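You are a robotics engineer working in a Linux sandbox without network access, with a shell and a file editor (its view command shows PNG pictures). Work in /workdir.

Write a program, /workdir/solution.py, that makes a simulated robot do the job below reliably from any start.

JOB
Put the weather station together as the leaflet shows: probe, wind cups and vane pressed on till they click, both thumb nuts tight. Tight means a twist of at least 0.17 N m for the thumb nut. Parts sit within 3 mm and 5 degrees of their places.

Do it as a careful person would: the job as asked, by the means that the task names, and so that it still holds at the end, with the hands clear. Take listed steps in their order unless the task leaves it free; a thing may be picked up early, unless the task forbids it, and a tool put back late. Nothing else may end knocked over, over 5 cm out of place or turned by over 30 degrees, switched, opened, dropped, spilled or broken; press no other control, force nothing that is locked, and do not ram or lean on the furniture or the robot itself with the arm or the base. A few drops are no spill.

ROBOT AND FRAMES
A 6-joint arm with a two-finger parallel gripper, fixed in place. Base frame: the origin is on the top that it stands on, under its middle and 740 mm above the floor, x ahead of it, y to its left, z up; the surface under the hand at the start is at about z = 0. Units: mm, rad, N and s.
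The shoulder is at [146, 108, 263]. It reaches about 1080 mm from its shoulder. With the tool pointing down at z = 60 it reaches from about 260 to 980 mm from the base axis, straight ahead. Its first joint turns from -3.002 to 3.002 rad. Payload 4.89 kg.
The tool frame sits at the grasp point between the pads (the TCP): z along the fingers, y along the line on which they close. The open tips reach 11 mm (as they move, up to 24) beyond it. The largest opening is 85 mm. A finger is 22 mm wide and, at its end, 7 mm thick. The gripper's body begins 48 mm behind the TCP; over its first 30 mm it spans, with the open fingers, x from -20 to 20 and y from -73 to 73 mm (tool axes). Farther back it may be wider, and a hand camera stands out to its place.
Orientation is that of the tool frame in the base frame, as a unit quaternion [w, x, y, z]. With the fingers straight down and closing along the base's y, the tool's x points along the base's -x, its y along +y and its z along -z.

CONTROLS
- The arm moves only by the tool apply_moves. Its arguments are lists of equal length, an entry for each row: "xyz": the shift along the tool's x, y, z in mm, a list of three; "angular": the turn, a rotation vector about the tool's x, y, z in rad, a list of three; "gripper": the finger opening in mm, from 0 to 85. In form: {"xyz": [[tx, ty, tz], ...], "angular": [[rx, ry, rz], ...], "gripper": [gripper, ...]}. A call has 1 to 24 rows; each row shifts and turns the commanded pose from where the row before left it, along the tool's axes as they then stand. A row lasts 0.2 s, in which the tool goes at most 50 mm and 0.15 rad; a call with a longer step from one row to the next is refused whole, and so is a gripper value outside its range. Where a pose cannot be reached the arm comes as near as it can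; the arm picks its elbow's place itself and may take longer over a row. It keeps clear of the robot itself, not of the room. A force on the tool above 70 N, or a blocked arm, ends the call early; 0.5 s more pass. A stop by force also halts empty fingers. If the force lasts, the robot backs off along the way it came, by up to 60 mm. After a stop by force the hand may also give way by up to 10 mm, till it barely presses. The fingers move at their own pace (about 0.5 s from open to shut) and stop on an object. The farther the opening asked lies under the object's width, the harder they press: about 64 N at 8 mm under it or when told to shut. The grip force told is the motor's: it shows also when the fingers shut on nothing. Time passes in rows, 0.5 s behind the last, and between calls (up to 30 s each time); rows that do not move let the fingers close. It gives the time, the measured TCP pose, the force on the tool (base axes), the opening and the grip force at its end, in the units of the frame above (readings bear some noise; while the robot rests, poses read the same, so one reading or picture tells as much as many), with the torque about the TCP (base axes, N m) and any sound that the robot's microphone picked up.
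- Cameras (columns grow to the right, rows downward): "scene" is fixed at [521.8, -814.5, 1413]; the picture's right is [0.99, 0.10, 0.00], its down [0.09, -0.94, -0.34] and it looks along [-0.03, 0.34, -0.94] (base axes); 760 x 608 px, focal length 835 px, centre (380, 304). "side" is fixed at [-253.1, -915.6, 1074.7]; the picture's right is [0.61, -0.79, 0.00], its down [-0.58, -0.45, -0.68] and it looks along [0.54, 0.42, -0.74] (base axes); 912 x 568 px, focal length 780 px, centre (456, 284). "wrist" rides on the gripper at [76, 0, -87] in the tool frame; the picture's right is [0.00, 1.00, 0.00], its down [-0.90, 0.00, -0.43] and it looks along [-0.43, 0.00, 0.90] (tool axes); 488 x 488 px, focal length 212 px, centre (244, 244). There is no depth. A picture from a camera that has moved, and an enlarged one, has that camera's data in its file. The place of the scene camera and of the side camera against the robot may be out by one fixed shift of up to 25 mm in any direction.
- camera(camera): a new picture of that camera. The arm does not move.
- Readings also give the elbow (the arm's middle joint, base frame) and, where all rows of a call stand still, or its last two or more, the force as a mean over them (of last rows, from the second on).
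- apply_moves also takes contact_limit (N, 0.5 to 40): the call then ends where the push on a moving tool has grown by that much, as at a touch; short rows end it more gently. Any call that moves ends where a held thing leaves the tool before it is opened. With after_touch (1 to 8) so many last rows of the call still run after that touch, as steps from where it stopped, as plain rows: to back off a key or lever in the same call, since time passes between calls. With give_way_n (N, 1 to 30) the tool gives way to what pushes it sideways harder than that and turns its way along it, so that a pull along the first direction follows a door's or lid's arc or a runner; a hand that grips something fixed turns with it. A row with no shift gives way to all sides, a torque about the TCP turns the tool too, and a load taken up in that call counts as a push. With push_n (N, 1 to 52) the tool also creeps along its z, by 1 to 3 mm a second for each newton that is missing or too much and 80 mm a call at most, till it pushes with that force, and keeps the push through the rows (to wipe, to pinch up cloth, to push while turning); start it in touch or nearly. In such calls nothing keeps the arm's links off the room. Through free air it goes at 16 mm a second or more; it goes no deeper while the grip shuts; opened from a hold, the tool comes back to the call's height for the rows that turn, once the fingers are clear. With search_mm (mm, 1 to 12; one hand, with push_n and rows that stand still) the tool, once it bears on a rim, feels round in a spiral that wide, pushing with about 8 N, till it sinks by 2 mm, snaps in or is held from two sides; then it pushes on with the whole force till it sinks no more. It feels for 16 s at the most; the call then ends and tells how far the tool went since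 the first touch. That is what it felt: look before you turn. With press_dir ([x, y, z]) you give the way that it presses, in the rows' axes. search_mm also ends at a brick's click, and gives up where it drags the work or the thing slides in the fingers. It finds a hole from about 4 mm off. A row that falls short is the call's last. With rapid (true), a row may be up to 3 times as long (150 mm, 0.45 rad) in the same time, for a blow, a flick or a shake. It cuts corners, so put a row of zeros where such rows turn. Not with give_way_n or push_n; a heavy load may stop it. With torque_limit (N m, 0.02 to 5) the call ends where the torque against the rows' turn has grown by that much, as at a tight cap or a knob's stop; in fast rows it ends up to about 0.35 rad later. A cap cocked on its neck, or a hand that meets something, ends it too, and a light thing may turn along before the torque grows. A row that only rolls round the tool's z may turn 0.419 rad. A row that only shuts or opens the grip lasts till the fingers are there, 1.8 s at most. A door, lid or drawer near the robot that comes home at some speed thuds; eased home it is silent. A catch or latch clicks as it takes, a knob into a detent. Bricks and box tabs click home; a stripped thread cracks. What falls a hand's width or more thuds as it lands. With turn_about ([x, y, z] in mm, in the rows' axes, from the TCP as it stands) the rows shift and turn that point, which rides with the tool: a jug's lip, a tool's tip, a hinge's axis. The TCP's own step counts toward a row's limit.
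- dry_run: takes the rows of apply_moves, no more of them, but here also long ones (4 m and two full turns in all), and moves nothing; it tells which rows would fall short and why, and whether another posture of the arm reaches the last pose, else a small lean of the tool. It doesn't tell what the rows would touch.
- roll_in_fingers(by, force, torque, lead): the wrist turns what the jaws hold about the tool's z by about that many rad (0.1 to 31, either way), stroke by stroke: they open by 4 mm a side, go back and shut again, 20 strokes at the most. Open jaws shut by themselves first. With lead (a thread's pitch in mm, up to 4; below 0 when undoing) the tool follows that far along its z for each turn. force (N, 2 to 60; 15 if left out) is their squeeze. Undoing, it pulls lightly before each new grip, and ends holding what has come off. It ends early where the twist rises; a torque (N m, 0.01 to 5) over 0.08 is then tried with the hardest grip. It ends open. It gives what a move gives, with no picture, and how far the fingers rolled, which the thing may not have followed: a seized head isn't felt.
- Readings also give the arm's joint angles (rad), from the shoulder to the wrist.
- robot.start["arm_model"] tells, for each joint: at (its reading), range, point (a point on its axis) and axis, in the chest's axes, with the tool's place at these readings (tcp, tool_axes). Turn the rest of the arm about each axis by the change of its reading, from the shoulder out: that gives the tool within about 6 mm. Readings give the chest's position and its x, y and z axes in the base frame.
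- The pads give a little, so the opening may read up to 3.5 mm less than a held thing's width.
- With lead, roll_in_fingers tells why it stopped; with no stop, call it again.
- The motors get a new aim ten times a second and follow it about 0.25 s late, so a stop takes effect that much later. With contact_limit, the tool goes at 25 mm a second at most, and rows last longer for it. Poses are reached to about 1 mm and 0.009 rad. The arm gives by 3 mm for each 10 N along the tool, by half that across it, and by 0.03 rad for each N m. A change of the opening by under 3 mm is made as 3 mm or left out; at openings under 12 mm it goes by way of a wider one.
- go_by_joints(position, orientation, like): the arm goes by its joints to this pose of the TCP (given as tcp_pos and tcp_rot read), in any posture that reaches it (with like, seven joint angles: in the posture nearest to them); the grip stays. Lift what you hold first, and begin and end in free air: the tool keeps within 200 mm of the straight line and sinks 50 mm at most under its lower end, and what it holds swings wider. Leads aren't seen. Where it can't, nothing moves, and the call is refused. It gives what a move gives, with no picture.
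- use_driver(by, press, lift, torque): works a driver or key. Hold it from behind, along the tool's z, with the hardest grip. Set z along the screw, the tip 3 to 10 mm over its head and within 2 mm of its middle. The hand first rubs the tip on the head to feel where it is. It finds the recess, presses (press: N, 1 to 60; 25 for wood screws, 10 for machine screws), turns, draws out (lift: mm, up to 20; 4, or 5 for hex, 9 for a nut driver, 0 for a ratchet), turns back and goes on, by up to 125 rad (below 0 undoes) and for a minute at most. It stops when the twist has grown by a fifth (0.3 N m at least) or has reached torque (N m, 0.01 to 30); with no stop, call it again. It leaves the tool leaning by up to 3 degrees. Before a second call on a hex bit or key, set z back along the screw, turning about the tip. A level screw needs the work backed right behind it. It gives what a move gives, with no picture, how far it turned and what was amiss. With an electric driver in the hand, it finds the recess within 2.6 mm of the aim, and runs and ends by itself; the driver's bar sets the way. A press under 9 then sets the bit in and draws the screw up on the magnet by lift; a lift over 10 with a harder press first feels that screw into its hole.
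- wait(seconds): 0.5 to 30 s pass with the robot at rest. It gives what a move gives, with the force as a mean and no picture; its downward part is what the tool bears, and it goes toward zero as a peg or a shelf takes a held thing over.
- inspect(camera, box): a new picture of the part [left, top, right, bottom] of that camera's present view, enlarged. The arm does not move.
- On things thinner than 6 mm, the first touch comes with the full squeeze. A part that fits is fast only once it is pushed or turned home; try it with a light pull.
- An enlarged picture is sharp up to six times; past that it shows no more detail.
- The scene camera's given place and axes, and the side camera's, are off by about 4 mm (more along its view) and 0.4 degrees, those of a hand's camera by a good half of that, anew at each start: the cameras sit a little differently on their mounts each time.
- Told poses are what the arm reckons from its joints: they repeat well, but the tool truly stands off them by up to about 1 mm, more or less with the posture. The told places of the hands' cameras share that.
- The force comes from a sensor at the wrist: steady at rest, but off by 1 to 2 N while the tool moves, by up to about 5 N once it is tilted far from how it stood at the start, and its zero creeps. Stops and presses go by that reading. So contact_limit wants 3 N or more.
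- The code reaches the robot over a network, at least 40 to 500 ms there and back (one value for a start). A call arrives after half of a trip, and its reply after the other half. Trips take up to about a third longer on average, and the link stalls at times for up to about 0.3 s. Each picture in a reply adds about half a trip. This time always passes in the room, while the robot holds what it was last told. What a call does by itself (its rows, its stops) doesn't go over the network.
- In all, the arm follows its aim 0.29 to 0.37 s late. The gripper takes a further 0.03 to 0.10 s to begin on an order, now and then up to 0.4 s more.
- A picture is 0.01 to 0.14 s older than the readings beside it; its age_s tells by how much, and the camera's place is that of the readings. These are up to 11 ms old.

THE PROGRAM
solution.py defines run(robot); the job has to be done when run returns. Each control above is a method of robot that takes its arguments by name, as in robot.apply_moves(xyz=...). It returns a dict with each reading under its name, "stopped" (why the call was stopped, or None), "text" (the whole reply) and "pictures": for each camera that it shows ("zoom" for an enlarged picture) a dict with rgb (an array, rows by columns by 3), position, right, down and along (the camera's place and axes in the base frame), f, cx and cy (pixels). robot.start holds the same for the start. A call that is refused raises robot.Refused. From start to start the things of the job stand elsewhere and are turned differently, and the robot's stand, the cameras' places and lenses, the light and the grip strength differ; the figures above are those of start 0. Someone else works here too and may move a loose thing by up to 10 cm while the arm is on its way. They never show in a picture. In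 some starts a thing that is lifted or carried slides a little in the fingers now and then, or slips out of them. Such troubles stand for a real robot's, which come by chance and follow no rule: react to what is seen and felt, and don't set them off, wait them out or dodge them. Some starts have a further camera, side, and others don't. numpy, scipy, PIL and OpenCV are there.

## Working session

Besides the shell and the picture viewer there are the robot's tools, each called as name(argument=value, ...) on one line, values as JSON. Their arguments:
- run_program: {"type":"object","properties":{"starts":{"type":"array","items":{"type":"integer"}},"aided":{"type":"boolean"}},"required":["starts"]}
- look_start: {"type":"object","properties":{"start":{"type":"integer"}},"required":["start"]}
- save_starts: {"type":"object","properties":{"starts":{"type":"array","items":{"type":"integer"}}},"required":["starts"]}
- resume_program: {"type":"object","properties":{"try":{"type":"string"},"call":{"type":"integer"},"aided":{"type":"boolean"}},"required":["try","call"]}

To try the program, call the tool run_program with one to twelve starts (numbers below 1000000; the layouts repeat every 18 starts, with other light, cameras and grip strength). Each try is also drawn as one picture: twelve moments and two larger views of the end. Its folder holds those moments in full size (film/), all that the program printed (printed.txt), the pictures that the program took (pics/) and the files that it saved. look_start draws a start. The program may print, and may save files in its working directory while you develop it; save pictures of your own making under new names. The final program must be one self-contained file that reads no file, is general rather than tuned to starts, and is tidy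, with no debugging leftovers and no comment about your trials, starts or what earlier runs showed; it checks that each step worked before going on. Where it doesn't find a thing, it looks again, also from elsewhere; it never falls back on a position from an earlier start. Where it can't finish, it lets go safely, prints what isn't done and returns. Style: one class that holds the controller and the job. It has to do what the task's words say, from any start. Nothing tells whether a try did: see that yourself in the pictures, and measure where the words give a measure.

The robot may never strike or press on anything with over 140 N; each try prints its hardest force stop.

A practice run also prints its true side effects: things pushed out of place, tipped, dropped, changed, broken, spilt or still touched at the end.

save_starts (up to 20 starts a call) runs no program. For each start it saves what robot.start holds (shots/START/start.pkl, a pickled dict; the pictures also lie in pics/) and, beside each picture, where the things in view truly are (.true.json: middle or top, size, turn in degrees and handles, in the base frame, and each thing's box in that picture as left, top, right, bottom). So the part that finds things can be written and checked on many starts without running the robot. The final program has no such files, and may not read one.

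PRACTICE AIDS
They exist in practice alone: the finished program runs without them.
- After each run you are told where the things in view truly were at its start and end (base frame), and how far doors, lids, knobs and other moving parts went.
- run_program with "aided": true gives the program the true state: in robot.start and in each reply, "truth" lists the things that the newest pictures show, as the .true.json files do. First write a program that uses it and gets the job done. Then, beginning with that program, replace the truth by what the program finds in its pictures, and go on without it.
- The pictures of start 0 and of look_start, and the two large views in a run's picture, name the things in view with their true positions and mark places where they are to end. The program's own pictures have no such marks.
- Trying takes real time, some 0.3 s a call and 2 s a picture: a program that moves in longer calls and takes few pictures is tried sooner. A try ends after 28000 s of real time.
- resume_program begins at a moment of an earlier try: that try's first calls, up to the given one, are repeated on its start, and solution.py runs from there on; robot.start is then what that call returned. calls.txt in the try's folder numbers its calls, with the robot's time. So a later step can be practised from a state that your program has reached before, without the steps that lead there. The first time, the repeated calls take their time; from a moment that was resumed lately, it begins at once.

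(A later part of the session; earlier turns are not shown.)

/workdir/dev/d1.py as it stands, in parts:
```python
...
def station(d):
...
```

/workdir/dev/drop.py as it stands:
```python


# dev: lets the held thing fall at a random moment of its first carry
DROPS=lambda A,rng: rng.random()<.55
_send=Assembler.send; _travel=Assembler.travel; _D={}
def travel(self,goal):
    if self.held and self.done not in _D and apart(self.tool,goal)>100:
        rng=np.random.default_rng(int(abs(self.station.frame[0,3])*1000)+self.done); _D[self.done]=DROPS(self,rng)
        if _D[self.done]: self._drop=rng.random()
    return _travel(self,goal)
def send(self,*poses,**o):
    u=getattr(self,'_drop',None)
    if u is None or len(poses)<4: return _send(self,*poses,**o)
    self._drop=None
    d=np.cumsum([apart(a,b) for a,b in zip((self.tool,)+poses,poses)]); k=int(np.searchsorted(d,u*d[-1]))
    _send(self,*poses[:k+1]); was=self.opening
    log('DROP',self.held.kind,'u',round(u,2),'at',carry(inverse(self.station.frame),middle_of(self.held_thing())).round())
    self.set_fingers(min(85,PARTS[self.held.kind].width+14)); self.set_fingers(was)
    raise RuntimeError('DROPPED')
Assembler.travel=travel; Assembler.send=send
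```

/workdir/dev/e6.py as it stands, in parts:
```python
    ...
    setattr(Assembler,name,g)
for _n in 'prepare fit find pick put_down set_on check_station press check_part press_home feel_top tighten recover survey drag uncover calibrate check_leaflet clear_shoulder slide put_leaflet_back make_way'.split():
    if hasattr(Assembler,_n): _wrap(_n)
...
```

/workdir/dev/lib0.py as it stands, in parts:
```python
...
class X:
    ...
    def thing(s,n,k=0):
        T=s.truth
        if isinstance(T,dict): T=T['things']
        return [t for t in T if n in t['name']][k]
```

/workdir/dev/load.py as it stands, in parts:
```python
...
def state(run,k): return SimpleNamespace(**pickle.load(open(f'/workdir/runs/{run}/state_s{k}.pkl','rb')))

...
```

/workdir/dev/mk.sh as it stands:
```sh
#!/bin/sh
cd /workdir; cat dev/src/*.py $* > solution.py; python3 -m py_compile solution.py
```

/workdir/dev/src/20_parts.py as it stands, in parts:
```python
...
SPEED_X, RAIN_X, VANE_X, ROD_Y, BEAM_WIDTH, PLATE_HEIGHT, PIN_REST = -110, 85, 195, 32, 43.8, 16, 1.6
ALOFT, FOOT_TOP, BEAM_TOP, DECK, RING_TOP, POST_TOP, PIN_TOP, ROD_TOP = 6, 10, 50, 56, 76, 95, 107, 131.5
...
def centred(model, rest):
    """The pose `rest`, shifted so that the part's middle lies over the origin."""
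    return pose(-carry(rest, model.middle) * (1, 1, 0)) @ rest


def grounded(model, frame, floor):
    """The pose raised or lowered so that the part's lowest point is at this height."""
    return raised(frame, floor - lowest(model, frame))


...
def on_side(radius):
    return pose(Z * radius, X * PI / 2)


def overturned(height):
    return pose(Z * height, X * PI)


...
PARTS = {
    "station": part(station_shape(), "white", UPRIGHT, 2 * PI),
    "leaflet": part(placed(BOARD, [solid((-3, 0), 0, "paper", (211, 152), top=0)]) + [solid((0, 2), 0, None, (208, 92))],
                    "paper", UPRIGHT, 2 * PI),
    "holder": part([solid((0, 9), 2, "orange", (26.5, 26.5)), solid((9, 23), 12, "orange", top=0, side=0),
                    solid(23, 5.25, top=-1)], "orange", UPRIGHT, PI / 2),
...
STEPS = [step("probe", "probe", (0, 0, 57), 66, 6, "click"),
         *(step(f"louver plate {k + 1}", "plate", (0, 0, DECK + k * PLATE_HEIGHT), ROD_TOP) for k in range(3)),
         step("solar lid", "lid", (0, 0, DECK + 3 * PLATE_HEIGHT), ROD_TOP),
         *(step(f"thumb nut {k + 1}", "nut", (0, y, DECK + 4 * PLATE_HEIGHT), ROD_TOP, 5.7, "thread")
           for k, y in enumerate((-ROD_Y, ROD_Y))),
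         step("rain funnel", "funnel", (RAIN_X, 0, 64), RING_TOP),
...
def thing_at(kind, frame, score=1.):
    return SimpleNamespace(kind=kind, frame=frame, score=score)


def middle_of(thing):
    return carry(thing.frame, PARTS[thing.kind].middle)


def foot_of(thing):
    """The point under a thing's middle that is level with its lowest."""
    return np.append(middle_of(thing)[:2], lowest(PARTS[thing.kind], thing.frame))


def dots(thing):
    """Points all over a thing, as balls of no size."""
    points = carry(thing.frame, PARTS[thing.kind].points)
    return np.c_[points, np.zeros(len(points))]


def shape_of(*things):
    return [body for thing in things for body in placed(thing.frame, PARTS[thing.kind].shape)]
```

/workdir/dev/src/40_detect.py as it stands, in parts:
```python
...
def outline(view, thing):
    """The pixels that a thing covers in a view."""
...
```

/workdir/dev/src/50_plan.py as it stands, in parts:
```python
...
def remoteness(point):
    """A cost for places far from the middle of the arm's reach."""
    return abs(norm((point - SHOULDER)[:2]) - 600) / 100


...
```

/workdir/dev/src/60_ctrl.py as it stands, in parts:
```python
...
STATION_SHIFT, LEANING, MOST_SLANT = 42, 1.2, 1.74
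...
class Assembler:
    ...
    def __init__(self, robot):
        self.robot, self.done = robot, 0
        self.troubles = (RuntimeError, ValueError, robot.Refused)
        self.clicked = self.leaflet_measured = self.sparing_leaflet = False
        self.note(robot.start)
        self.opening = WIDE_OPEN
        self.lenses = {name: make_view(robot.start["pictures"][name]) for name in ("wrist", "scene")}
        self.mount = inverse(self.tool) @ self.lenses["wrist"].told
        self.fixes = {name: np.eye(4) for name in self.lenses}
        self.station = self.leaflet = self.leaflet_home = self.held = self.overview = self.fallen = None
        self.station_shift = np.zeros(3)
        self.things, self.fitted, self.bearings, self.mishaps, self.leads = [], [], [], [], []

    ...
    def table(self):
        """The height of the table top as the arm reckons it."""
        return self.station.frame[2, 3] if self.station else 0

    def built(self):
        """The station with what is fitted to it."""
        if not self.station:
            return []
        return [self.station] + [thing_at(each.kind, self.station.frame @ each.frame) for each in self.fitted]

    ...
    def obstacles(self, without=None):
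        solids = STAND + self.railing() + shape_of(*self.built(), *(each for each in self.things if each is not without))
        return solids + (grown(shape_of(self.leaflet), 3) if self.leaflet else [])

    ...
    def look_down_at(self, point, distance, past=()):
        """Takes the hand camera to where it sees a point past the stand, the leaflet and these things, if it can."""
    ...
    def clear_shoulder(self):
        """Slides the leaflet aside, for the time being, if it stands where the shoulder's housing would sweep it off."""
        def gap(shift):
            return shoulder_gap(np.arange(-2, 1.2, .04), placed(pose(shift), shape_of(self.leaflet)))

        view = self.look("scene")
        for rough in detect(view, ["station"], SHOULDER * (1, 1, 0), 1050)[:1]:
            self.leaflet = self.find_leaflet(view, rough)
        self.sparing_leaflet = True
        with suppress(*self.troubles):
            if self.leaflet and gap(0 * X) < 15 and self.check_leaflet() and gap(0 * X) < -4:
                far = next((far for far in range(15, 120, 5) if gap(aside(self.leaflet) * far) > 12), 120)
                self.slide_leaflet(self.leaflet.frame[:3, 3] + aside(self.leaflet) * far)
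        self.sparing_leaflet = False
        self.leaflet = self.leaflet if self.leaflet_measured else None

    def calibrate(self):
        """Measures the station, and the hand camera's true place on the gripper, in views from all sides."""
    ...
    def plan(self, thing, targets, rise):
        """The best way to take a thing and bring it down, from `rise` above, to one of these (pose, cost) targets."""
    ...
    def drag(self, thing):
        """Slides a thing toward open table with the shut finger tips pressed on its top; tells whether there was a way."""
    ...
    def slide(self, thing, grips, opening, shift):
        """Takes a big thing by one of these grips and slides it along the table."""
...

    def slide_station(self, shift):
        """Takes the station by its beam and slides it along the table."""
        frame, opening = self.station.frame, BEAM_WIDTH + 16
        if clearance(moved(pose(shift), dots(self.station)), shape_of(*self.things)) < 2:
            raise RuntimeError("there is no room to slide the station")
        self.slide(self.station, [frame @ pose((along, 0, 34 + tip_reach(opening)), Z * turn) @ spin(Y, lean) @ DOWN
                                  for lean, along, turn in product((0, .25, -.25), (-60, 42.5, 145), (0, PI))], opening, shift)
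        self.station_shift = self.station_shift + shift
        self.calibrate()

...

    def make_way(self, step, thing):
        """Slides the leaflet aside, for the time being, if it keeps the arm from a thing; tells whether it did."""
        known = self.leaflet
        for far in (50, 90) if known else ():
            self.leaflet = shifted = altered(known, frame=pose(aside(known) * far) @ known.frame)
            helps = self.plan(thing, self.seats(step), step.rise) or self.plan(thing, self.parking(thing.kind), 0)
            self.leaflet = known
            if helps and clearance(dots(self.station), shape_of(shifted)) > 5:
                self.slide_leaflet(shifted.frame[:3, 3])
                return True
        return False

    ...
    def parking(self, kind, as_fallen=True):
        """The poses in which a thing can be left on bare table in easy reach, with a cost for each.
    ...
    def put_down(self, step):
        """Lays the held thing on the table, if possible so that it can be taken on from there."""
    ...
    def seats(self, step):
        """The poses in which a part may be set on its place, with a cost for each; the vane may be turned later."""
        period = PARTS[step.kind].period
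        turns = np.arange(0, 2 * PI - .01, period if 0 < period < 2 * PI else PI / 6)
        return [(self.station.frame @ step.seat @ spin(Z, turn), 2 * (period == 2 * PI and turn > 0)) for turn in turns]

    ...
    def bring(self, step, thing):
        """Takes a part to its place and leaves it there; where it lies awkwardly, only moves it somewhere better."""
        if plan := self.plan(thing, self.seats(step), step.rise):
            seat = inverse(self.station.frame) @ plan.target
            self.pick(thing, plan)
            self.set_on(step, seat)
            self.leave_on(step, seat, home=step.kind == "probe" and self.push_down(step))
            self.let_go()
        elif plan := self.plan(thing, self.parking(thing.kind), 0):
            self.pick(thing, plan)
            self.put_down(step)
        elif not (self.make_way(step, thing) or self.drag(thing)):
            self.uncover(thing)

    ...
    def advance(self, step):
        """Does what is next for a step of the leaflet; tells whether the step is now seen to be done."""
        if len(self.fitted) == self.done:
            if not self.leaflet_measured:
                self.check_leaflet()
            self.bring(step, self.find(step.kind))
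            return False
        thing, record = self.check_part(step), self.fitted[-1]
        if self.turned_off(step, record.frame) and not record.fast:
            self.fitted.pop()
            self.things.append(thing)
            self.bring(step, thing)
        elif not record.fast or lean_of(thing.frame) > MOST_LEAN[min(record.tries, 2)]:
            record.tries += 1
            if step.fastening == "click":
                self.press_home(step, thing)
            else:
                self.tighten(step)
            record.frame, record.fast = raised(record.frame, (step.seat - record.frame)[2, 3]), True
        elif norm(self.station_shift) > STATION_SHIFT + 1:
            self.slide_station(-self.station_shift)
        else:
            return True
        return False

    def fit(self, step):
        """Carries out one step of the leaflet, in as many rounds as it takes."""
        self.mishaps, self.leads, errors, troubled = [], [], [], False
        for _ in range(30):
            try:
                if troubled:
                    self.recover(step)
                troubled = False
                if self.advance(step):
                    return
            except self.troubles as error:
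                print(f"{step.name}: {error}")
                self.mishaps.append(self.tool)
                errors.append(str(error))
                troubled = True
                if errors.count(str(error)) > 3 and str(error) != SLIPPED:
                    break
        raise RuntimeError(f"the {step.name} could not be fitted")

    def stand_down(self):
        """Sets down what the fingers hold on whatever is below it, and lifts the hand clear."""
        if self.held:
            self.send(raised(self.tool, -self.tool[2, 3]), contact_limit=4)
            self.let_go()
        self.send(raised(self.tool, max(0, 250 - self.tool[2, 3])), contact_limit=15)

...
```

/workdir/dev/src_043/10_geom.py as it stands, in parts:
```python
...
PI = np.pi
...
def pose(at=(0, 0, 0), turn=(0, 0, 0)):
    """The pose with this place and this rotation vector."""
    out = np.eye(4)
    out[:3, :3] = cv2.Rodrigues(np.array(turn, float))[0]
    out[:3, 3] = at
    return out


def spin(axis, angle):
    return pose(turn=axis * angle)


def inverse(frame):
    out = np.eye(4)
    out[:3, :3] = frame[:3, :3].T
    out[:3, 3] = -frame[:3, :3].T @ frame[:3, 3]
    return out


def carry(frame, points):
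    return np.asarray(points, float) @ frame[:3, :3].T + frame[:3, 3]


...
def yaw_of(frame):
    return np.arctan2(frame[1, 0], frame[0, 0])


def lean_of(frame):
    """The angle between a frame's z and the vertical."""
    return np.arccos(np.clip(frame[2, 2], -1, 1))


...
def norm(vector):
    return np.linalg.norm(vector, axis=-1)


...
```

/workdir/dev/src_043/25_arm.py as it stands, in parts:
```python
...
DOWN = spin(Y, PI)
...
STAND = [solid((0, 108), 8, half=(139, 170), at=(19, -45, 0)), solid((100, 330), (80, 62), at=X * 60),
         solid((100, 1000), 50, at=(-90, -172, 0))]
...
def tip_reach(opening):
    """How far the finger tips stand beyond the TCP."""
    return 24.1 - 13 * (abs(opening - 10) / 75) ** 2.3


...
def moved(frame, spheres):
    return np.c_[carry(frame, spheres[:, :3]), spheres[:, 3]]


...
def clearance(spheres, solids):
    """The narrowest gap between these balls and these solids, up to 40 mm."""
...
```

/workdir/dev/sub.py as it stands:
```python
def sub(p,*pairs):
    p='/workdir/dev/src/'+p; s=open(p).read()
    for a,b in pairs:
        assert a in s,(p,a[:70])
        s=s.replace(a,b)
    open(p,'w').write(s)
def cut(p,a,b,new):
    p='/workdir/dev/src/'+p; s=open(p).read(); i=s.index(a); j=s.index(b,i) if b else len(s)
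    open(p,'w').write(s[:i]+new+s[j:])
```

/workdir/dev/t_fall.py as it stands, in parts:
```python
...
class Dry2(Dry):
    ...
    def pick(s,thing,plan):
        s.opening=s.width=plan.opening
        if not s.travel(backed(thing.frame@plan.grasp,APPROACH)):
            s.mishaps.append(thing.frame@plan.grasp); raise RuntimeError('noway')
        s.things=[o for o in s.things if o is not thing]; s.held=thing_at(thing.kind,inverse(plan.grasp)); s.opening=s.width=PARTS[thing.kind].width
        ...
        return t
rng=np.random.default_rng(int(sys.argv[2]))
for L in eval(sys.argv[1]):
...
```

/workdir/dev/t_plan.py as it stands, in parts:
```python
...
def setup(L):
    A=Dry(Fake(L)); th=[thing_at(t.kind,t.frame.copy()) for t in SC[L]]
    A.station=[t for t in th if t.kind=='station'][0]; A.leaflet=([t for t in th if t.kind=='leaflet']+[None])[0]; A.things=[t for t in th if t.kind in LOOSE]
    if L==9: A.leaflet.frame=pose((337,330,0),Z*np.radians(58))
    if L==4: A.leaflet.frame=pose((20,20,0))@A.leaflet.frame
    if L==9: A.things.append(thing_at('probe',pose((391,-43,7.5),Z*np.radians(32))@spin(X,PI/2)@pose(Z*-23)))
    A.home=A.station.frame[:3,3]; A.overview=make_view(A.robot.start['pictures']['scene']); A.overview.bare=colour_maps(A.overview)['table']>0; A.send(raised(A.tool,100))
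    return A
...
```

```bash
cd /workdir; rm -rf dev/src_053; cp -r dev/src dev/src_053; python3 - <<'E'
exec(open('/workdir/dev/sub.py').read())
cut('60_ctrl.py','    def slide_station(self, shift):','    def make_way(self, step, thing):','''    def can_slide_station(self, shift):
        """Whether the station can go this way without coming up against anything."""
        solids = STAND + shape_of(*self.things, *([self.leaflet] if self.leaflet else []))
        gaps = [clearance(moved(pose(shift * share), dots(self.station)), solids) for share in np.linspace(0, 1, 6)]
        return min(gaps) > min(2, gaps[0] - 2) and gaps[-1] > 2

    def slide_station(self, shift):
        """Takes the station by its beam and slides it along the table."""
        opening = BEAM_WIDTH + 16
        grips = [self.station.frame @ pose((along, 0, 34 + tip_reach(opening)), Z * turn) @ spin(Y, lean) @ DOWN
                 for lean, along, turn in product((0, .25, -.25), (-60, 42.5, 145), (0, PI))]
        self.slide(self.station, grips, opening, shift)
        self.station_shift = self.station_shift + shift
        self.calibrate()

    def uncover(self, thing):
        """Slides the station a little away from a thing that lies under or beside it; tells whether it did."""
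        column = np.vstack([dots(thing) * (1, 1, 0, 0) + (0, 0, height, 0) for height in (FOOT_TOP, BEAM_TOP, POST_TOP)])

        def gap(shift):
            return clearance(moved(pose(-shift), column), shape_of(*self.built()))

        ways = [sign * STATION_SHIFT * axis for axis, sign in product(self.station.frame[:3, :2].T, (1, -1))]
        for shift in sorted(ways, key=gap, reverse=True) if foot_of(thing)[2] < ALOFT else ():
            in_bounds = norm(self.station_shift + shift) < 3.5 * STATION_SHIFT
            if gap(shift) > gap(0 * X) + 5 and in_bounds and self.can_slide_station(shift):
                self.slide_station(shift)
                return True
        return False

    def set_free(self, thing):
        """Slides the station from a thing and the thing into the open, by turns, as either may be of no use."""
        self.station_first = not self.station_first
        means = (self.uncover, self.drag) if self.station_first else (self.drag, self.uncover)
        if not any(way(thing) for way in means):
            raise RuntimeError(f"the fingers cannot get at the {thing.kind}")

''')
sub('60_ctrl.py',
('''        elif not (self.make_way(step, thing) or self.drag(thing)):
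            self.uncover(thing)''','''        elif not self.make_way(step, thing):
            self.set_free(thing)'''),
('''        elif norm(self.station_shift) > STATION_SHIFT + 1:''','''        elif norm(self.station_shift) > STATION_SHIFT + 1 and self.can_slide_station(-self.station_shift):'''),
('self.clicked = self.leaflet_measured = self.sparing_leaflet = False','self.clicked = self.leaflet_measured = self.sparing_leaflet = self.station_first = False'),
('self.mishaps, self.leads, errors, troubled = [], [], [], False','self.mishaps, self.leads, self.station_first, errors, troubled = [], [], False, [], False'))
E
cat dev/t_plan.py; cat dev/drop2.py
```

```text
exec(open('/workdir/dev/load.py').read())
SC=pickle.load(open('/workdir/dev/scenes.pkl','rb'))
class Fake:
    Refused=KeyError
    def __init__(s,L): s.start=start(L)
class Dry(Assembler):
    def send(self,*poses,**o):
        self.tool=poses[-1]
        if o.get('contact_limit')==3: self.tool=raised(self.tool,10)
        j=joints_for(self.tool)
        if j is None: print('   unreachable',self.tool[:3,3].round())
        else: self.joints=j
        self.width=self.opening
        return o.get('contact_limit')==3
    def measure(self,*a,**k): return True
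    def look_closely(self,t): pass
    def calibrate(self): pass
    def check_leaflet(self): self.leaflet_measured=True; return True
def setup(L):
    A=Dry(Fake(L)); th=[thing_at(t.kind,t.frame.copy()) for t in SC[L]]
    A.station=[t for t in th if t.kind=='station'][0]; A.leaflet=([t for t in th if t.kind=='leaflet']+[None])[0]; A.things=[t for t in th if t.kind in LOOSE]
    if L==9: A.leaflet.frame=pose((337,330,0),Z*np.radians(58))
    if L==4: A.leaflet.frame=pose((20,20,0))@A.leaflet.frame
    if L==9: A.things.append(thing_at('probe',pose((391,-43,7.5),Z*np.radians(32))@spin(X,PI/2)@pose(Z*-23)))
    A.home=A.station.frame[:3,3]; A.overview=make_view(A.robot.start['pictures']['scene']); A.overview.bare=colour_maps(A.overview)['table']>0; A.send(raised(A.tool,100))
    return A
if __name__=='__main__':
  for L in eval(sys.argv[1]):
    A=setup(L); out=[]; t0=time.time()
    for st in STEPS:
        c=[t for t in A.things if t.kind==st.kind]
        if not c: out.append(f'{st.kind}:absent'); continue
        t=min(c,key=lambda t:remoteness(middle_of(t)))
        for k in range(4):
            if not A.look_down_at(np.append(middle_of(t)[:2],8),270,[A.station]): out.append(f'{st.kind}:NOLOOK')
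            if lean_of(A.tool)<2.5: out.append(f'{st.kind}:oblique')
            p=A.plan(t,A.seats(st),st.rise)
            if p: break
            if A.plan(t,A.parking(t.kind),0): out.append(f'{st.kind}:PARK'); break
            m=middle_of(t)
            try: ((A.make_way(st,t) and not out.append('WAY')) or A.drag(t) or A.uncover(t) or out.append('UNCOVER')); out.append(f'{st.kind}:DRAG{(middle_of(t)-m)[:2].round()}lean{np.degrees(PI-lean_of(A.tool)):.0f}')
            except RuntimeError as e: out.append(f'{st.kind}:STUCK {e}'); break
        if p:
            A.opening=A.width=p.opening
            if not A.travel(backed(t.frame@p.grasp,APPROACH)): out.append(f'{st.kind}:NOWAY')
            a,b=np.degrees(PI-lean_of(t.frame@p.grasp)),np.degrees(PI-lean_of(p.target@p.grasp))
            if a>7 or b>7: out.append(f'{st.kind}:{a:.0f}/{b:.0f}'+('' if st.kind not in('probe','vane') else '^' if (p.target@p.grasp)[2,0]>0 else 'v'))
        A.things=[o for o in A.things if o is not t]
        if p:
            A.held=thing_at(t.kind,inverse(p.grasp)); A.opening=A.width=PARTS[t.kind].width
            if not A.travel(A.holding_at(raised(p.target,st.rise+15))): out.append(f'{st.kind}:NOCARRY')
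            A.held=None
        A.fitted.append(thing_at(st.kind,st.seat))
    print(L,f'{time.time()-t0:.0f}s',' '.join(out),flush=True)


# dev: sets the held thing loose a little above a chosen spot of the station, once for each listed step
SPOTS={1:(150,0,60,0),3:(95,8,90,0),5:(0,-2,128,0),6:(150,0,56,0),7:(150,0,56,0)}
_set_on=Assembler.set_on; _D=set()
def set_on(self,step,seat):
    if self.done in SPOTS and self.done not in _D:
        _D.add(self.done); x,y,z,yaw=SPOTS[self.done]
        goal=self.holding_at(self.station.frame@pose((x,y,z+12))@pose(-seat[:3,3])@seat)
        if self.travel(goal) or self.travel(raised(goal,25)) or self.travel(raised(goal,60)):
            was=self.opening
            log('DROP',self.held.kind,'at',carry(inverse(self.station.frame),middle_of(self.held_thing())).round())
            self.set_fingers(min(85,PARTS[self.held.kind].width+14)); 
            log('DROP landed',[(carry(inverse(self.station.frame),c).round(),t) for c,y,t in (self.robot.camera(camera='wrist') and truths(self,self.held.kind))])
            self.send(backed(self.tool,40)); self.set_fingers(was)
            raise RuntimeError('DROPPED')
    return _set_on(self,step,seat)
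Assembler.set_on=set_on
```

```bash
cd /workdir; cat > dev/t_near.py <<'E'
# dry test: parts fallen close round the station
exec(open('/workdir/dev/t_fall.py').read().split("rng=np.random")[0])
rng=np.random.default_rng(int(sys.argv[2]))
for L in eval(sys.argv[1]):
  for k in eval(sys.argv[3]):
    A=setup(L); A.__class__=Dry2; st=STEPS[k]; m=PARTS[st.kind]; A.out=[]; t0=time.time()
    for s in STEPS[:k+1]:
        c=[t for t in A.things if t.kind==s.kind]
        if c: t=min(c,key=lambda t:remoteness(middle_of(t))); A.things=[o for o in A.things if o is not t]; A.overview.bare |= cv2.dilate(outline(A.overview, t).astype(np.uint8), np.ones((19, 19))) > 0
        if s is not st: A.fitted.append(thing_at(s.kind,s.seat))
    rests=m.falls+m.rests
    for _ in range(5000):
        p=carry(A.station.frame,st.seat[:3,3]+rng.normal(0,60,3))*(1,1,0); rest=rests[rng.integers(len(rests))]
        f=pose(p,Z*rng.random()*7)@centred(m,rest)
        if clearance(dots(thing_at(st.kind,f)),A.obstacles())>1 and clearance(dots(thing_at(st.kind,f)),shape_of(A.station))<25: break
    t=thing_at(st.kind,f); A.things.append(t); A.fallen=st.kind; ok=False; home=A.station.frame.copy()
    for nm in ('uncover','drag','make_way'):
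        def w(*a,_f=getattr(A,nm),_n=nm):
            r=_f(*a)
            if r: A.out.append(_n+(str(carry(inverse(home),A.station.frame[:3,3])[:2].round()) if _n=='uncover' else ''))
            return r
        setattr(A,nm,w)
    for r in range(9):
        try:
            if not A.look_down_at(np.append(middle_of(t)[:2],8),270,[A.station]): A.out.append('NOLOOK')
            if A.plan(t,A.seats(st),st.rise): ok=True; break
            if pl:=A.plan(t,A.parking(t.kind),0): A.pick(t,pl); A.put_down(st); t=A.things[-1]
            elif not A.make_way(st,t): A.set_free(t)
        except RuntimeError as e:
            A.out.append(str(e)[:45])
            if A.held or A.out.count(A.out[-1])>2: break
    print(L,st.kind,'%.0f'%np.degrees(lean_of(f)),carry(inverse(home),p)[:2].round(),'OK' if ok else 'FAIL',*A.out,f'{time.time()-t0:.0f}s',flush=True)
E
(timeout 560 python3 dev/t_near.py "(1,3,5,7,9,11)" 1 "(0,2,4,5,7)" > /tmp/n1.txt 2>&1 &) ; timeout 560 python3 dev/t_near.py "(0,2,4,6,8,10)" 2 "(0,2,4,6,7)" > /tmp/n2.txt 2>&1; sleep 5; cat /tmp/n1.txt /tmp/n2.txt
```

```text
1 probe 90 [-99.  15.] FAIL the fingers cannot get at the probe the fingers cannot get at the probe the fingers cannot get at the probe 13s
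1 plate 180 [-163.    3.] OK park180 lean 1s
1 lid 0 [ 12. -96.] OK 0s
1 nut 90 [-55. -70.] OK lean 8s
1 funnel 0 [ 45. -84.] OK 0s
3 probe 90 [-13. -63.] OK park90 2s
3 plate 180 [  -0. -101.] OK lean 1s
3 lid 180 [ 3. 81.] OK uncover[  0. -42.] lean 2s
3 nut 90 [-37.  68.] OK lean 104s
3 funnel 90 [ 39. -90.] OK 0s
5 probe 90 [-129.   29.] OK 1s
   unreachable [ 140. -622.   57.]
5 plate 180 [ -82. -102.] OK lean 1s
5 lid 0 [ 2. 91.] OK park0 1s
5 nut 180 [  1. -84.] OK lean 20s
5 funnel 90 [217.  57.] OK park90 2s
7 probe 90 [-145.   -6.] OK uncover[42. -0.] 3s
7 plate 180 [-67. 120.] OK park180 lean 8s
7 lid 0 [ 39. 112.] OK 0s
0 probe 90 [ 9. 73.] OK park90 2s
0 plate 0 [ -29. -114.] OK 0s
0 lid 180 [ -36. -107.] OK lean 1s
0 nut 90 [-95.  64.] OK lean 45s
0 funnel 90 [  5. -94.] OK 0s
2 probe 90 [ 33. -81.] OK park90 3s
2 plate 180 [-161.  -45.] OK park180 lean 2s
2 lid 0 [-145.  -67.] OK 0s
2 nut 90 [-68.  84.] OK lean 4s
2 funnel 90 [35. 96.] OK 0s
4 probe 90 [-10. -74.] OK park90 3s
4 plate 180 [-50. 112.] OK lean 1s
4 lid 0 [ 69. -89.] OK park0 1s
4 nut 180 [-47.  79.] OK park180 lean 136s
4 funnel 90 [102.  96.] OK 0s
6 probe 90 [-24.  78.] OK park90 5s
6 plate 180 [151. 105.] OK uncover[  0. -42.] park180 lean 4s
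6 lid 0 [  0. 113.] OK park0 1s
6 nut 90 [-147.    4.] OK uncover[  0. -42.] lean 16s
6 funnel 90 [104. -79.] OK 0s
8 probe 90 [23. 83.] OK park90 3s
8 plate 180 [-174.  -49.] OK park180 lean 2s
8 lid 0 [-46. -99.] OK 0s
8 nut 90 [-31.  72.] OK lean 102s
8 funnel 0 [179.  87.] OK 0s
10 probe 90 [-101.   -2.] FAIL NOLOOK the fingers cannot get at the probe NOLOOK the fingers cannot get at the probe NOLOOK the fingers cannot get at the probe 13s
10 plate 180 [  23. -113.] OK park180 lean 2s
10 lid 180 [ -52. -106.] OK lean 1s
10 nut 0 [11. 81.] OK 3s
10 funnel 0 [55. 84.] OK 0s
```

```bash
cd /workdir; python3 - <<'E'
exec(open('/workdir/dev/sub.py').read())
cut('60_ctrl.py','        def gap(shift):\n            return clearance(moved(pose(-shift), column)','    def set_free','''        def gain(shift):
            gaps = [clearance(moved(pose(-shift * times), column), shape_of(*self.built())) for times in range(3)]
            return gaps[1] + gaps[2] - 2 * gaps[0]

        ways = [sign * STATION_SHIFT * axis for axis, sign in product(self.station.frame[:3, :2].T, (1, -1))]
        for shift in sorted(ways, key=gain, reverse=True) if foot_of(thing)[2] < ALOFT else ():
            if gain(shift) > 10 and norm(self.station_shift + shift) < 3.5 * STATION_SHIFT and self.can_slide_station(shift):
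                self.slide_station(shift)
                return True
        return False

''')
E
cat > /tmp/t2.py <<'E'
exec(open('/workdir/dev/t_fall.py').read().split("rng=np.random")[0])
def go(A,t,st):
    home=A.station.frame.copy(); A.out=[]; ok=False
    for nm in ('uncover','drag','make_way'):
        def w(*a,_f=getattr(A,nm),_n=nm):
            r=_f(*a)
            if r: A.out.append(_n+(str(carry(inverse(home),A.station.frame[:3,3])[:2].round()) if _n=='uncover' else ''))
            return r
        setattr(A,nm,w)
    for r in range(8):
        try:
            if A.plan(t,A.seats(st),st.rise): ok=True; break
            if pl:=A.plan(t,A.parking(t.kind),0): A.pick(t,pl); A.put_down(st); t=A.things[-1]
            elif not A.make_way(st,t): A.set_free(t)
        except RuntimeError as e:
            A.out.append(str(e)[:45])
            if A.held or A.out.count(A.out[-1])>1: break
    print('OK' if ok else 'FAIL',*A.out,'back',A.can_slide_station(-A.station_shift),flush=True)
def from_state(run,k):
    A=Dry2.__new__(Dry2); vars(A).update(vars(state(run,k))); A.station_first=False; A.troubles=(RuntimeError,); return A
rng=np.random.default_rng(0)
for k in range(3):
    A=from_state('053_start207',0); A.things=[t for t in A.things if t.kind!='probe']
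    t=thing_at('probe',pose(np.array([391,-42,7.5])+rng.normal(0,1.5,3)*(1,1,0),Z*np.radians(32))@spin(X,PI/2)@pose(Z*-23)); A.things.append(t)
    if k==0: print(carry(inverse(A.station.frame),middle_of(t)), (inverse(A.station.frame)@t.frame)[:3,2])
    go(A,t,STEPS[0])
A=from_state('053_start199',2); A.fallen='plate'; A.things=[t for t in A.things if norm(middle_of(t)[:2]-(793,-265))>20]
for yaw in (-.15,):
    f=grounded(PARTS['plate'],pose((628,-297,0),Z*(yaw_of(A.station.frame)+PI/2+yaw))@spin(Y,.17)@centred(PARTS['plate'],overturned(16)),0)
    t=thing_at('plate',f); A.things.append(t); print(carry(inverse(A.station.frame),middle_of(t)).round()); go(A,t,STEPS[2])
for L,xy in ((1,(-99,15)),(10,(-101,-2))):
  for yaw in (0,.8,1.57):
    A=setup(L); A.__class__=Dry2; A.things=[t for t in A.things if t.kind!='probe']; A.fallen='probe'
    t=thing_at('probe',A.station.frame@pose((xy[0]-12*np.sin(yaw),xy[1],0),Z*yaw)@centred(PARTS['probe'],on_side(7.5))); A.things.append(t); go(A,t,STEPS[0])
E
python3 /tmp/t2.py
```

```text
[-127.18570142   -3.29860446    6.98105463] [-2.07611747e-01 -9.78211308e-01  7.68507415e-07]
OK uncover[42.  0.] back True
OK uncover[42.  0.] back True
OK uncover[42.  0.] back True
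[-114.   54.   12.]
OK uncover[42.  0.] drag park180 lean back True
OK uncover[42.  0.] uncover[84.  0.] back True
OK uncover[42.  0.] park90 back True
OK uncover[42.  0.] park90 back True
OK uncover[42.  0.] uncover[84.  0.] back True
OK uncover[42.  0.] drag back True
OK uncover[42.  0.] park90 back True
```

```bash
cd /workdir; python3 - <<'E'
exec(open('/workdir/dev/sub.py').read())
sub('60_ctrl.py',('''        with suppress(*self.troubles):
            self.stand_down()
''','''        with suppress(*self.troubles):
            self.stand_down()
        if norm(self.station_shift) > STATION_SHIFT + 1:
            print("Not done: the station is not back in its place.")
'''))
E
sed 's/self._drop=rng.random()/self._drop=1-.25*rng.random()/' dev/drop.py > dev/drop3.py
sed -i "s/for _n in 'prepare/for _n in 'slide_station prepare/" dev/e6.py
dev/mk.sh dev/hooks.py dev/drop3.py dev/e6.py
```

```text
(no output)
```

run_program(starts=[217,219,222,226], aided=true)

```text
start 217: the program ran to its end; ended at 1151 s after 571 calls; force stops 0; side effects: none; picture: runs/054_start217/film.png
truly, at the start (base frame, mm): weather station base middle [476.0, -229.0, 66.0], turned 175.0 degrees; louver plate middle [792.0, -264.0, 8.0], turned -87.0 degrees; louver plate middle [717.0, 28.0, 8.0], turned 122.0 degrees; louver plate middle [851.0, -12.0, 8.0], turned -25.0 degrees; solar lid middle [955.0, 16.0, 9.0], turned 11.0 degrees; rain funnel middle [363.0, -97.0, 30.0], turned -173.0 degrees; temperature probe middle [696.0, -183.0, 8.0], turned 147.0 degrees; thumb nut middle [618.0, 47.0, 7.0], turned 18.0 degrees; thumb nut middle [549.0, -53.0, 7.0], turned -97.0 degrees; wind cup wheel middle [368.0, 21.0, 25.0], turned 87.0 degrees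; wind vane middle [184.0, -307.0, 14.0], turned 77.0 degrees; probe holder middle [750.0, -140.0, 12.0], turned 180.0 degrees
truly, at the end (base frame, mm): weather station base middle [476.0, -229.0, 66.0], turned 175.0 degrees; louver plate middle [540.0, -306.0, 37.0], turned -174.0 degrees; louver plate middle [518.0, -233.0, 70.0], turned 176.0 degrees; louver plate middle [621.0, -317.0, 8.0], turned -86.0 degrees; solar lid middle [955.0, 16.0, 9.0], turned 11.0 degrees; rain funnel middle [363.0, -97.0, 30.0], turned -173.0 degrees; temperature probe middle [518.0, -233.0, 80.0], turned -176.0 degrees; thumb nut middle [618.0, 47.0, 7.0], turned 18.0 degrees; thumb nut middle [549.0, -53.0, 7.0], turned -97.0 degrees; wind cup wheel middle [368.0, 21.0, 25.0], turned 87.0 degrees; wind vane middle [184.0, -307.0, 14.0], turned 77.0 degrees; weather station leaflet middle [516.0, -445.0, 133.0], turned -178.0 degrees; probe holder middle [750.0, -140.0, 12.0], turned 180.0 degrees
louver plate 1: the plate is no longer where it was
louver plate 1: DROPPED
louver plate 1: the louver plate 1 would not go on
louver plate 1: it has slipped out of the fingers
louver plate 1: it has slipped out of the fingers
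louver plate 1: the louver plate 1 would not go on
louver plate 1: the louver plate 1 would not go on
louver plate 1: the louver plate 1 would not go on
Stopped: the louver plate 1 could not be fitted. Not done: louver plate 1, louver plate 2, louver plate 3, solar lid, thumb nut 1, thumb nut 2, rain funnel, wind cups, wind vane.

start 219: the program ran to its end; ended at 1117 s after 569 calls; force stops 0; side effects: station nut on the floor; picture: runs/054_start219/film.png
truly, at the start (base frame, mm): weather station base middle [529.0, 215.0, 66.0], turned 20.0 degrees; louver plate middle [287.0, -71.0, 8.0], turned 46.0 degrees; louver plate middle [461.0, -73.0, 8.0], turned 38.0 degrees; louver plate middle [384.0, -210.0, 8.0], turned 4.0 degrees; solar lid middle [225.0, -228.0, 9.0], turned -132.0 degrees; rain funnel middle [827.0, 210.0, 30.0], turned -163.0 degrees; temperature probe middle [448.0, -145.0, 8.0], turned 143.0 degrees; thumb nut middle [650.0, 72.0, 7.0], turned -51.0 degrees; thumb nut middle [718.0, 121.0, 7.0], turned 9.0 degrees; wind cup wheel middle [826.0, 402.0, 25.0], turned 126.0 degrees; wind vane middle [617.0, 559.0, 14.0], turned -131.0 degrees; probe holder middle [361.0, -7.0, 12.0], turned 45.0 degrees
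truly, at the end (base frame, mm): weather station base middle [529.0, 215.0, 66.0], turned 20.0 degrees; louver plate middle [489.0, 200.0, 96.0], turned 21.0 degrees; louver plate middle [490.0, 200.0, 64.0], turned -160.0 degrees; louver plate middle [490.0, 200.0, 80.0], turned 20.0 degrees; solar lid middle [489.0, 200.0, 113.0], turned -160.0 degrees; rain funnel middle [827.0, 210.0, 30.0], turned -163.0 degrees; temperature probe middle [490.0, 201.0, 80.0], turned 132.0 degrees; thumb nut middle [500.0, 170.0, 133.0], turned -29.0 degrees; thumb nut middle [-448.0, -136.0, -728.0], turned -134.0 degrees; wind cup wheel middle [826.0, 402.0, 25.0], turned 126.0 degrees; wind vane middle [617.0, 559.0, 14.0], turned -131.0 degrees
probe: DROPPED
louver plate 1: DROPPED
louver plate 2: DROPPED
solar lid: DROPPED
thumb nut 2: DROPPED
thumb nut 2: no loose nut is to be seen
thumb nut 2: no loose nut is to be seen
thumb nut 2: no loose nut is to be seen
thumb nut 2: no loose nut is to be seen
Stopped: the thumb nut 2 could not be fitted. Not done: thumb nut 2, rain funnel, wind cups, wind vane.

start 222: the program ran to its end; ended at 1640 s after 758 calls; force stops 0; side effects: none; picture: runs/054_start222/film.png
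truly, at the start (base frame, mm): weather station base middle [318.0, -494.0, 66.0], turned 92.0 degrees; louver plate middle [356.0, -910.0, 8.0], turned -87.0 degrees; louver plate middle [170.0, -589.0, 8.0], turned -111.0 degrees; louver plate middle [374.0, -726.0, 8.0], turned 84.0 degrees; solar lid middle [212.0, -979.0, 9.0], turned -1.0 degrees; rain funnel middle [164.0, -456.0, 30.0], turned 142.0 degrees; temperature probe middle [391.0, -801.0, 8.0], turned -159.0 degrees; thumb nut middle [449.0, -318.0, 7.0], turned -178.0 degrees; thumb nut middle [405.0, -534.0, 7.0], turned 1.0 degrees; wind cup wheel middle [370.0, -214.0, 25.0], turned -109.0 degrees; wind vane middle [341.0, -70.0, 14.0], turned -22.0 degrees; weather station leaflet middle [-32.0, -446.0, 133.0], turned 94.0 degrees
truly, at the end (base frame, mm): weather station base middle [318.0, -457.0, 66.0], turned 92.0 degrees; louver plate middle [319.0, -499.0, 64.0], turned -88.0 degrees; louver plate middle [321.0, -500.0, 96.0], turned 92.0 degrees; louver plate middle [320.0, -499.0, 80.0], turned 92.0 degrees; solar lid middle [321.0, -500.0, 113.0], turned -88.0 degrees; rain funnel middle [164.0, -456.0, 30.0], turned 142.0 degrees; temperature probe middle [320.0, -500.0, 81.0], turned -47.0 degrees; thumb nut middle [352.0, -499.0, 133.0], turned 172.0 degrees; thumb nut middle [364.0, -507.0, 19.0], turned -75.0 degrees; wind cup wheel middle [370.0, -214.0, 25.0], turned -109.0 degrees; wind vane middle [341.0, -68.0, 14.0], turned -25.0 degrees
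probe: the probe is no longer where it was
louver plate 1: DROPPED
louver plate 2: DROPPED
louver plate 3: it has slipped out of the fingers
louver plate 3: DROPPED
solar lid: DROPPED
thumb nut 1: it has slipped out of the fingers
thumb nut 2: DROPPED
thumb nut 2: no loose nut is to be seen
thumb nut 2: no loose nut is to be seen
thumb nut 2: no loose nut is to be seen
thumb nut 2: no loose nut is to be seen
Stopped: the thumb nut 2 could not be fitted. Not done: thumb nut 2, rain funnel, wind cups, wind vane.

start 226: the program ran to its end; ended at 1475 s after 742 calls; force stops 0; side effects: none; picture: runs/054_start226/film.png
truly, at the start (base frame, mm): weather station base middle [597.0, 160.0, 66.0], turned 45.0 degrees; louver plate middle [463.0, 218.0, 8.0], turned 67.0 degrees; louver plate middle [461.0, -112.0, 8.0], turned 35.0 degrees; louver plate middle [387.0, -275.0, 8.0], turned 123.0 degrees; solar lid middle [298.0, -205.0, 9.0], turned -123.0 degrees; rain funnel middle [659.0, 500.0, 30.0], turned -55.0 degrees; temperature probe middle [231.0, -211.0, 7.0], turned -171.0 degrees; thumb nut middle [673.0, -12.0, 7.0], turned 174.0 degrees; thumb nut middle [761.0, 411.0, 7.0], turned 23.0 degrees; wind cup wheel middle [790.0, 162.0, 25.0], turned 146.0 degrees; wind vane middle [879.0, 546.0, 14.0], turned -58.0 degrees; weather station leaflet middle [280.0, 358.0, 133.0], turned 55.0 degrees; probe holder middle [361.0, -7.0, 12.0], turned 45.0 degrees
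truly, at the end (base frame, mm): weather station base middle [573.0, 183.0, 66.0], turned 48.0 degrees; louver plate middle [545.0, 151.0, 64.0], turned 49.0 degrees; louver plate middle [545.0, 151.0, 96.0], turned 48.0 degrees; louver plate middle [545.0, 151.0, 80.0], turned -132.0 degrees; solar lid middle [545.0, 151.0, 113.0], turned -131.0 degrees; rain funnel middle [601.0, 215.0, 94.0], turned -126.0 degrees; temperature probe middle [545.0, 151.0, 80.0], turned 3.0 degrees; thumb nut middle [521.0, 172.0, 133.0], turned 142.0 degrees; thumb nut middle [569.0, 130.0, 133.0], turned 45.0 degrees; wind cup wheel middle [481.0, 79.0, 120.0], turned 48.0 degrees; wind vane middle [674.0, 297.0, 120.0], turned 48.0 degrees; weather station leaflet middle [281.0, 359.0, 133.0], turned 55.0 degrees
probe: DROPPED
louver plate 2: DROPPED
louver plate 3: DROPPED
solar lid: DROPPED
thumb nut 1: DROPPED
thumb nut 2: the views of the station do not agree
thumb nut 2: it has slipped out of the fingers
wind cups: DROPPED
wind vane: it has slipped out of the fingers
wind vane: DROPPED
The weather station is assembled.
```

```bash
cd /workdir; python3 dev/sm.py 54 217 | cut -c1-1500; awk '/STATE s1/,0' runs/054_start217/log.txt | grep -v "^  fit" | cut -c1-190 | head -90
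```

```text
== 054_start217
 fin.60 SURVEY fin.60 .73 CALIBRATE cal.74 reg.75 fin1 station [518.7 -233.5 0.7] 174.8  t69
probe#25: .77 leaflet [516.4 -420.5] -176.9 .98 .93 h.55 h.54 h.39 h.38 h.38 h.42 h.46 h.43 h.35 h.36 h.30 h.51 h.45 h.19 h.57 h.58 h.23 h.25 h.61 L39 | .74 h.76 h.22 H [0.5 -0. 6.2] SNAP f34 among 0.79 lean 0.7 seen [-0.2 -0.1 57. ] -90.2 lean 0.7 [1] t77
1#62: 1 .05 [the plate is no longer where it was') tcp [718. 27. 67.] F [-0.5 -0.2 ] RECOVER .68 .97 1 h.98 L0 |
   *DROP plate u 0.84 at [-37. 83. 182.] [DROPPED') tcp [ 548. -319. 196.] F [-0.6 -0.4 0.4]] RECOVER .71 f43 among 0.08 lean 180.0 f45 among 0.08 lean 180.0 f47 among 0.1 lean 180.0 f49 among 0.1 lean 180.0 f51 among 0.11 lean 180.0 f53 among 0.1 lean 180.0 f55 among 0.79 lean 0.0 f57 among 0.79 lean 0.0 .99 h.88 L0 | .74 h.81 h.15 .77 h.84 h.51 h.82 h.33 h.83 h.71 h.83 h.52 h.81 h.35 h.82 h.39 h.83 h.38 [the louver plate 1 would not go on') tcp [ 519. -231. 168.] F [-0.9 -0] RECOVER .69 PUT_DOWN f80 among 0.98 lean 0.5 f82 among 0.98 lean 0.5 .94 h1 L1 | .76 h.84 h.44 [it has slipped out of the fingers') tcp [ 504. -312. 200.] F [-0.2 -0.] RECOVER .70 f90 among 0.17 lean 180.0 f92 among 0.08 lean 180.0 f94 among 0.06 lean 0.0 f96 among 0.05 lean 180.0 f98 among 0.04 lean 0.0 f100 among 0.04 lean 0.0 f102 among 0.08 lean 0.0 f104 among 0.05 lean 0.0 SURVEY f106 among 0.9 lean 0.0 f108 among 0.9 lean 0.0 .99 h.94 L0 | THUD [it has slipped out of the fingers') tcp [631. -90. 145.] F [-0.5 0.3 -] RECOVER .74 f113 among 0.97 lean 180.0 f115 among 0.97 lean 180.0 .98 h.87 L55 PUT_DOWN f119 among 0.88 lean 0.0 f121 among 0.88 lean 0.0 1 h.96 L0 | .71 h.85 h.21 .67 h.85 h.23 h.82 h.38 h.83 h.40 h.84 h.23 h.84 h.62 h.76 h.35 h.80 h.43 [the louver plate 1 would not go on') tcp [ 519. -232. 168.]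 F [-0.1 0.] RECOVER .67 PUT_DOWN f144 among 0.88 lean 0.0 f146 among 0.88 lean 0.0 .99 h1 L0 | .69 h.63 h.04 .70 h.82 h.60 h.84 h.19 h.85 h.84 h.79 h.17 h.81 h.44 h.78 h.24 h.82 h.30 [the lou
STATE s1 call 62
>fit louver plate 1 #62
>find plate #62
  at [717.  27.   9.] r 658.0
>pick plate  #66
!pick RuntimeError('the plate is no longer where it was') tcp [718.  27.  67.] F [-0.5 -0.2  0.5]
>recover louver plate 1 #70
>find plate #76
  at [ 792. -265.    9.] r 778.0
>pick plate  #80
  width 54.0 lean 0.0
>set_on louver plate 1  #90
>check_station louver plate 1  #90
DROP plate u 0.84 at [-37.  83. 182.]
!check_station RuntimeError('DROPPED') tcp [ 548. -319.  196.] F [-0.6 -0.4  0.4]
!set_on RuntimeError('DROPPED') tcp [ 548. -319.  196.] F [-0.6 -0.4  0.4]
>recover louver plate 1 #93
>find plate #99
  among 0.08 lean 180.0
  among 0.08 lean 180.0
  among 0.1 lean 180.0
  among 0.1 lean 180.0
  among 0.11 lean 180.0
  among 0.1 lean 180.0
  among 0.79 lean 0.0
  among 0.79 lean 0.0
  at [851. -12.   9.] r 791.0
>pick plate  #120
  width 54.0 lean 0.0
>set_on louver plate 1  #134
>check_station louver plate 1  #134
  #145 t319.3 apply_moves {'contact_limit': 7} z[519.5, -232.4, 92.9] F[-0.1, -0.7, 2.0] T[0.0, -0.13, 0.01] w54.0 stop=stopped in row 2: TOUCH {}
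>check_station louver plate 1  #146
  #152 t333.8 apply_moves {'contact_limit': 7} z[519.9, -232.6, 97.4] F[-1.3, -0.5, 0.3] T[0.05, -0.2, 0.0] w54.0 stop=stopped in row 2: TOUCH {}
  #157 t344.3 apply_moves {'contact_limit': 7} z[519.4, -233.0, 93.8] F[-0.9, -0.1, 1.0] T[0.04, -0.13, 0.01] w54.0 stop=stopped in row 2: TOUCH {}
  #163 t356.8 apply_moves {'contact_limit': 7} z[519.1, -232.0, 92.2] F[-1.4, -0.5, 0.6] T[0.08, -0.21, 0.01] w54.0 stop=stopped in row 2: TOUCH {}
  #170 t370.5 apply_moves {'contact_limit': 7} z[520.0, -233.0, 89.0] F[-1.0, 0.0, 0.5] T[0.0, -0.13, 0.01] w54.0 stop=stopped in row 2: TOUCH {}
  #180 t388.0 apply_moves {'contact_limit': 7} z[519.4, -234.0, 89.7] F[-0.9, -0.7, 1.1] T[0.08, -0.14, 0.01] w54.0 stop=stopped in row 2: TOUCH {}
  #190 t402.8 apply_moves {'contact_limit': 7} z[519.8, -235.5, 151.7] F[-0.7, 0.7, 0.9] T[0.04, -0.06, 0.0] w54.0 stop=stopped in row 1: TOUCH {}
  #200 t417.9 apply_moves {'contact_limit': 7} z[518.8, -232.3, 91.4] F[0.6, -3.6, -1.1] T[0.03, -0.1, 0.04] w54.0 stop=stopped in row 2: TOUCH {}
!set_on RuntimeError('the louver plate 1 would not go on') tcp [ 519. -231.  168.] F [-0.9 -0.5 -0.1]
>recover louver plate 1 #201
>put_down louver plate 1 #205
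  #207 t435.4 apply_moves {'contact_limit': 4} z[837.7, -262.8, 22.4] F[-1.4, -0.3, 1.1] T[0.06, -0.2, 0.0] w54.0 stop=stopped in row 1: TOUCH {}
>find plate #209
  among 0.98 lean 0.5
  among 0.98 lean 0.5
  at [ 837. -263.    9.] r 820.0
>pick plate  #215
  width 54.0 lean 1.0
>set_on louver plate 1  #226
>check_station louver plate 1  #226
  #237 t490.1 apply_moves {'contact_limit': 7} z[519.1, -233.8, 90.2] F[-0.7, -0.7, -0.1] T[0.1, -0.07, 0.02] w54.0 stop=stopped in row 2: TOUCH {}
>check_station louver plate 1  #238
  #239 t496.3 apply_moves {} z[504.5, -311.5, 199.5] F[-0.2, -0.4, 0.4] T[0.03, -0.01, -0.01] w47.5 stop=stopped in row 6: the held thing left the tool {'mean force': [-0.5, -1.05, 0.7]}
!check_station RuntimeError('it has slipped out of the fingers') tcp [ 504. -312.  200.] F [-0.2 -0.4  0.4]
!set_on RuntimeError('it has slipped out of the fingers') tcp [ 504. -312.  200.] F [-0.2 -0.4  0.4]
>recover louver plate 1 #239
>find plate #245
  among 0.17 lean 180.0
  among 0.08 lean 180.0
  among 0.06 lean 0.0
  among 0.05 lean 180.0
  among 0.04 lean 0.0
  among 0.04 lean 0.0
  among 0.08 lean 0.0
  among 0.05 lean 0.0
>survey #271
  among 0.9 lean 0.0
  among 0.9 lean 0.0
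  at [648. -19.   9.] r 588.0
>pick plate  #281
  width 54.0 lean 0.0
>set_on louver plate 1  #293
>check_station louver plate 1  #293
  #294 t633.3 apply_moves {} z[631.4, -90.0, 145.4] F[-0.5, 0.3, -0.2] T[-0.07, -0.01, 0.02] w47.5 stop=stopped in row 10: the held thing left the tool {'heard': 'thud'}
!check_station RuntimeError('it has slipped out of the fingers') tcp [631. -90. 145.] F [-0.5  0.3 -0.2]
!set_on RuntimeError('it has slipped out of the fingers') tcp [631. -90. 145.] F [-0.5  0.3 -0.2]
>recover louver plate 1 #294
>find plate #300
  among 0.97 lean 180.0
  among 0.97 lean 180.0
  at [626. -30.   9.] r 567.0
>pick plate  #306
  width 54.0 lean 55.0
>put_down louver plate 1 #321
  #324 t694.5 apply_moves {'contact_limit': 4} z[724.7, -0.7, 56.0] F[1.9, -1.1, 3.2] T[0.18, 0.39, 0.03] w54.0 stop=stopped in row 1: TOUCH {}
>find plate #326
  among 0.88 lean 0.0
  among 0.88 lean 0.0
```

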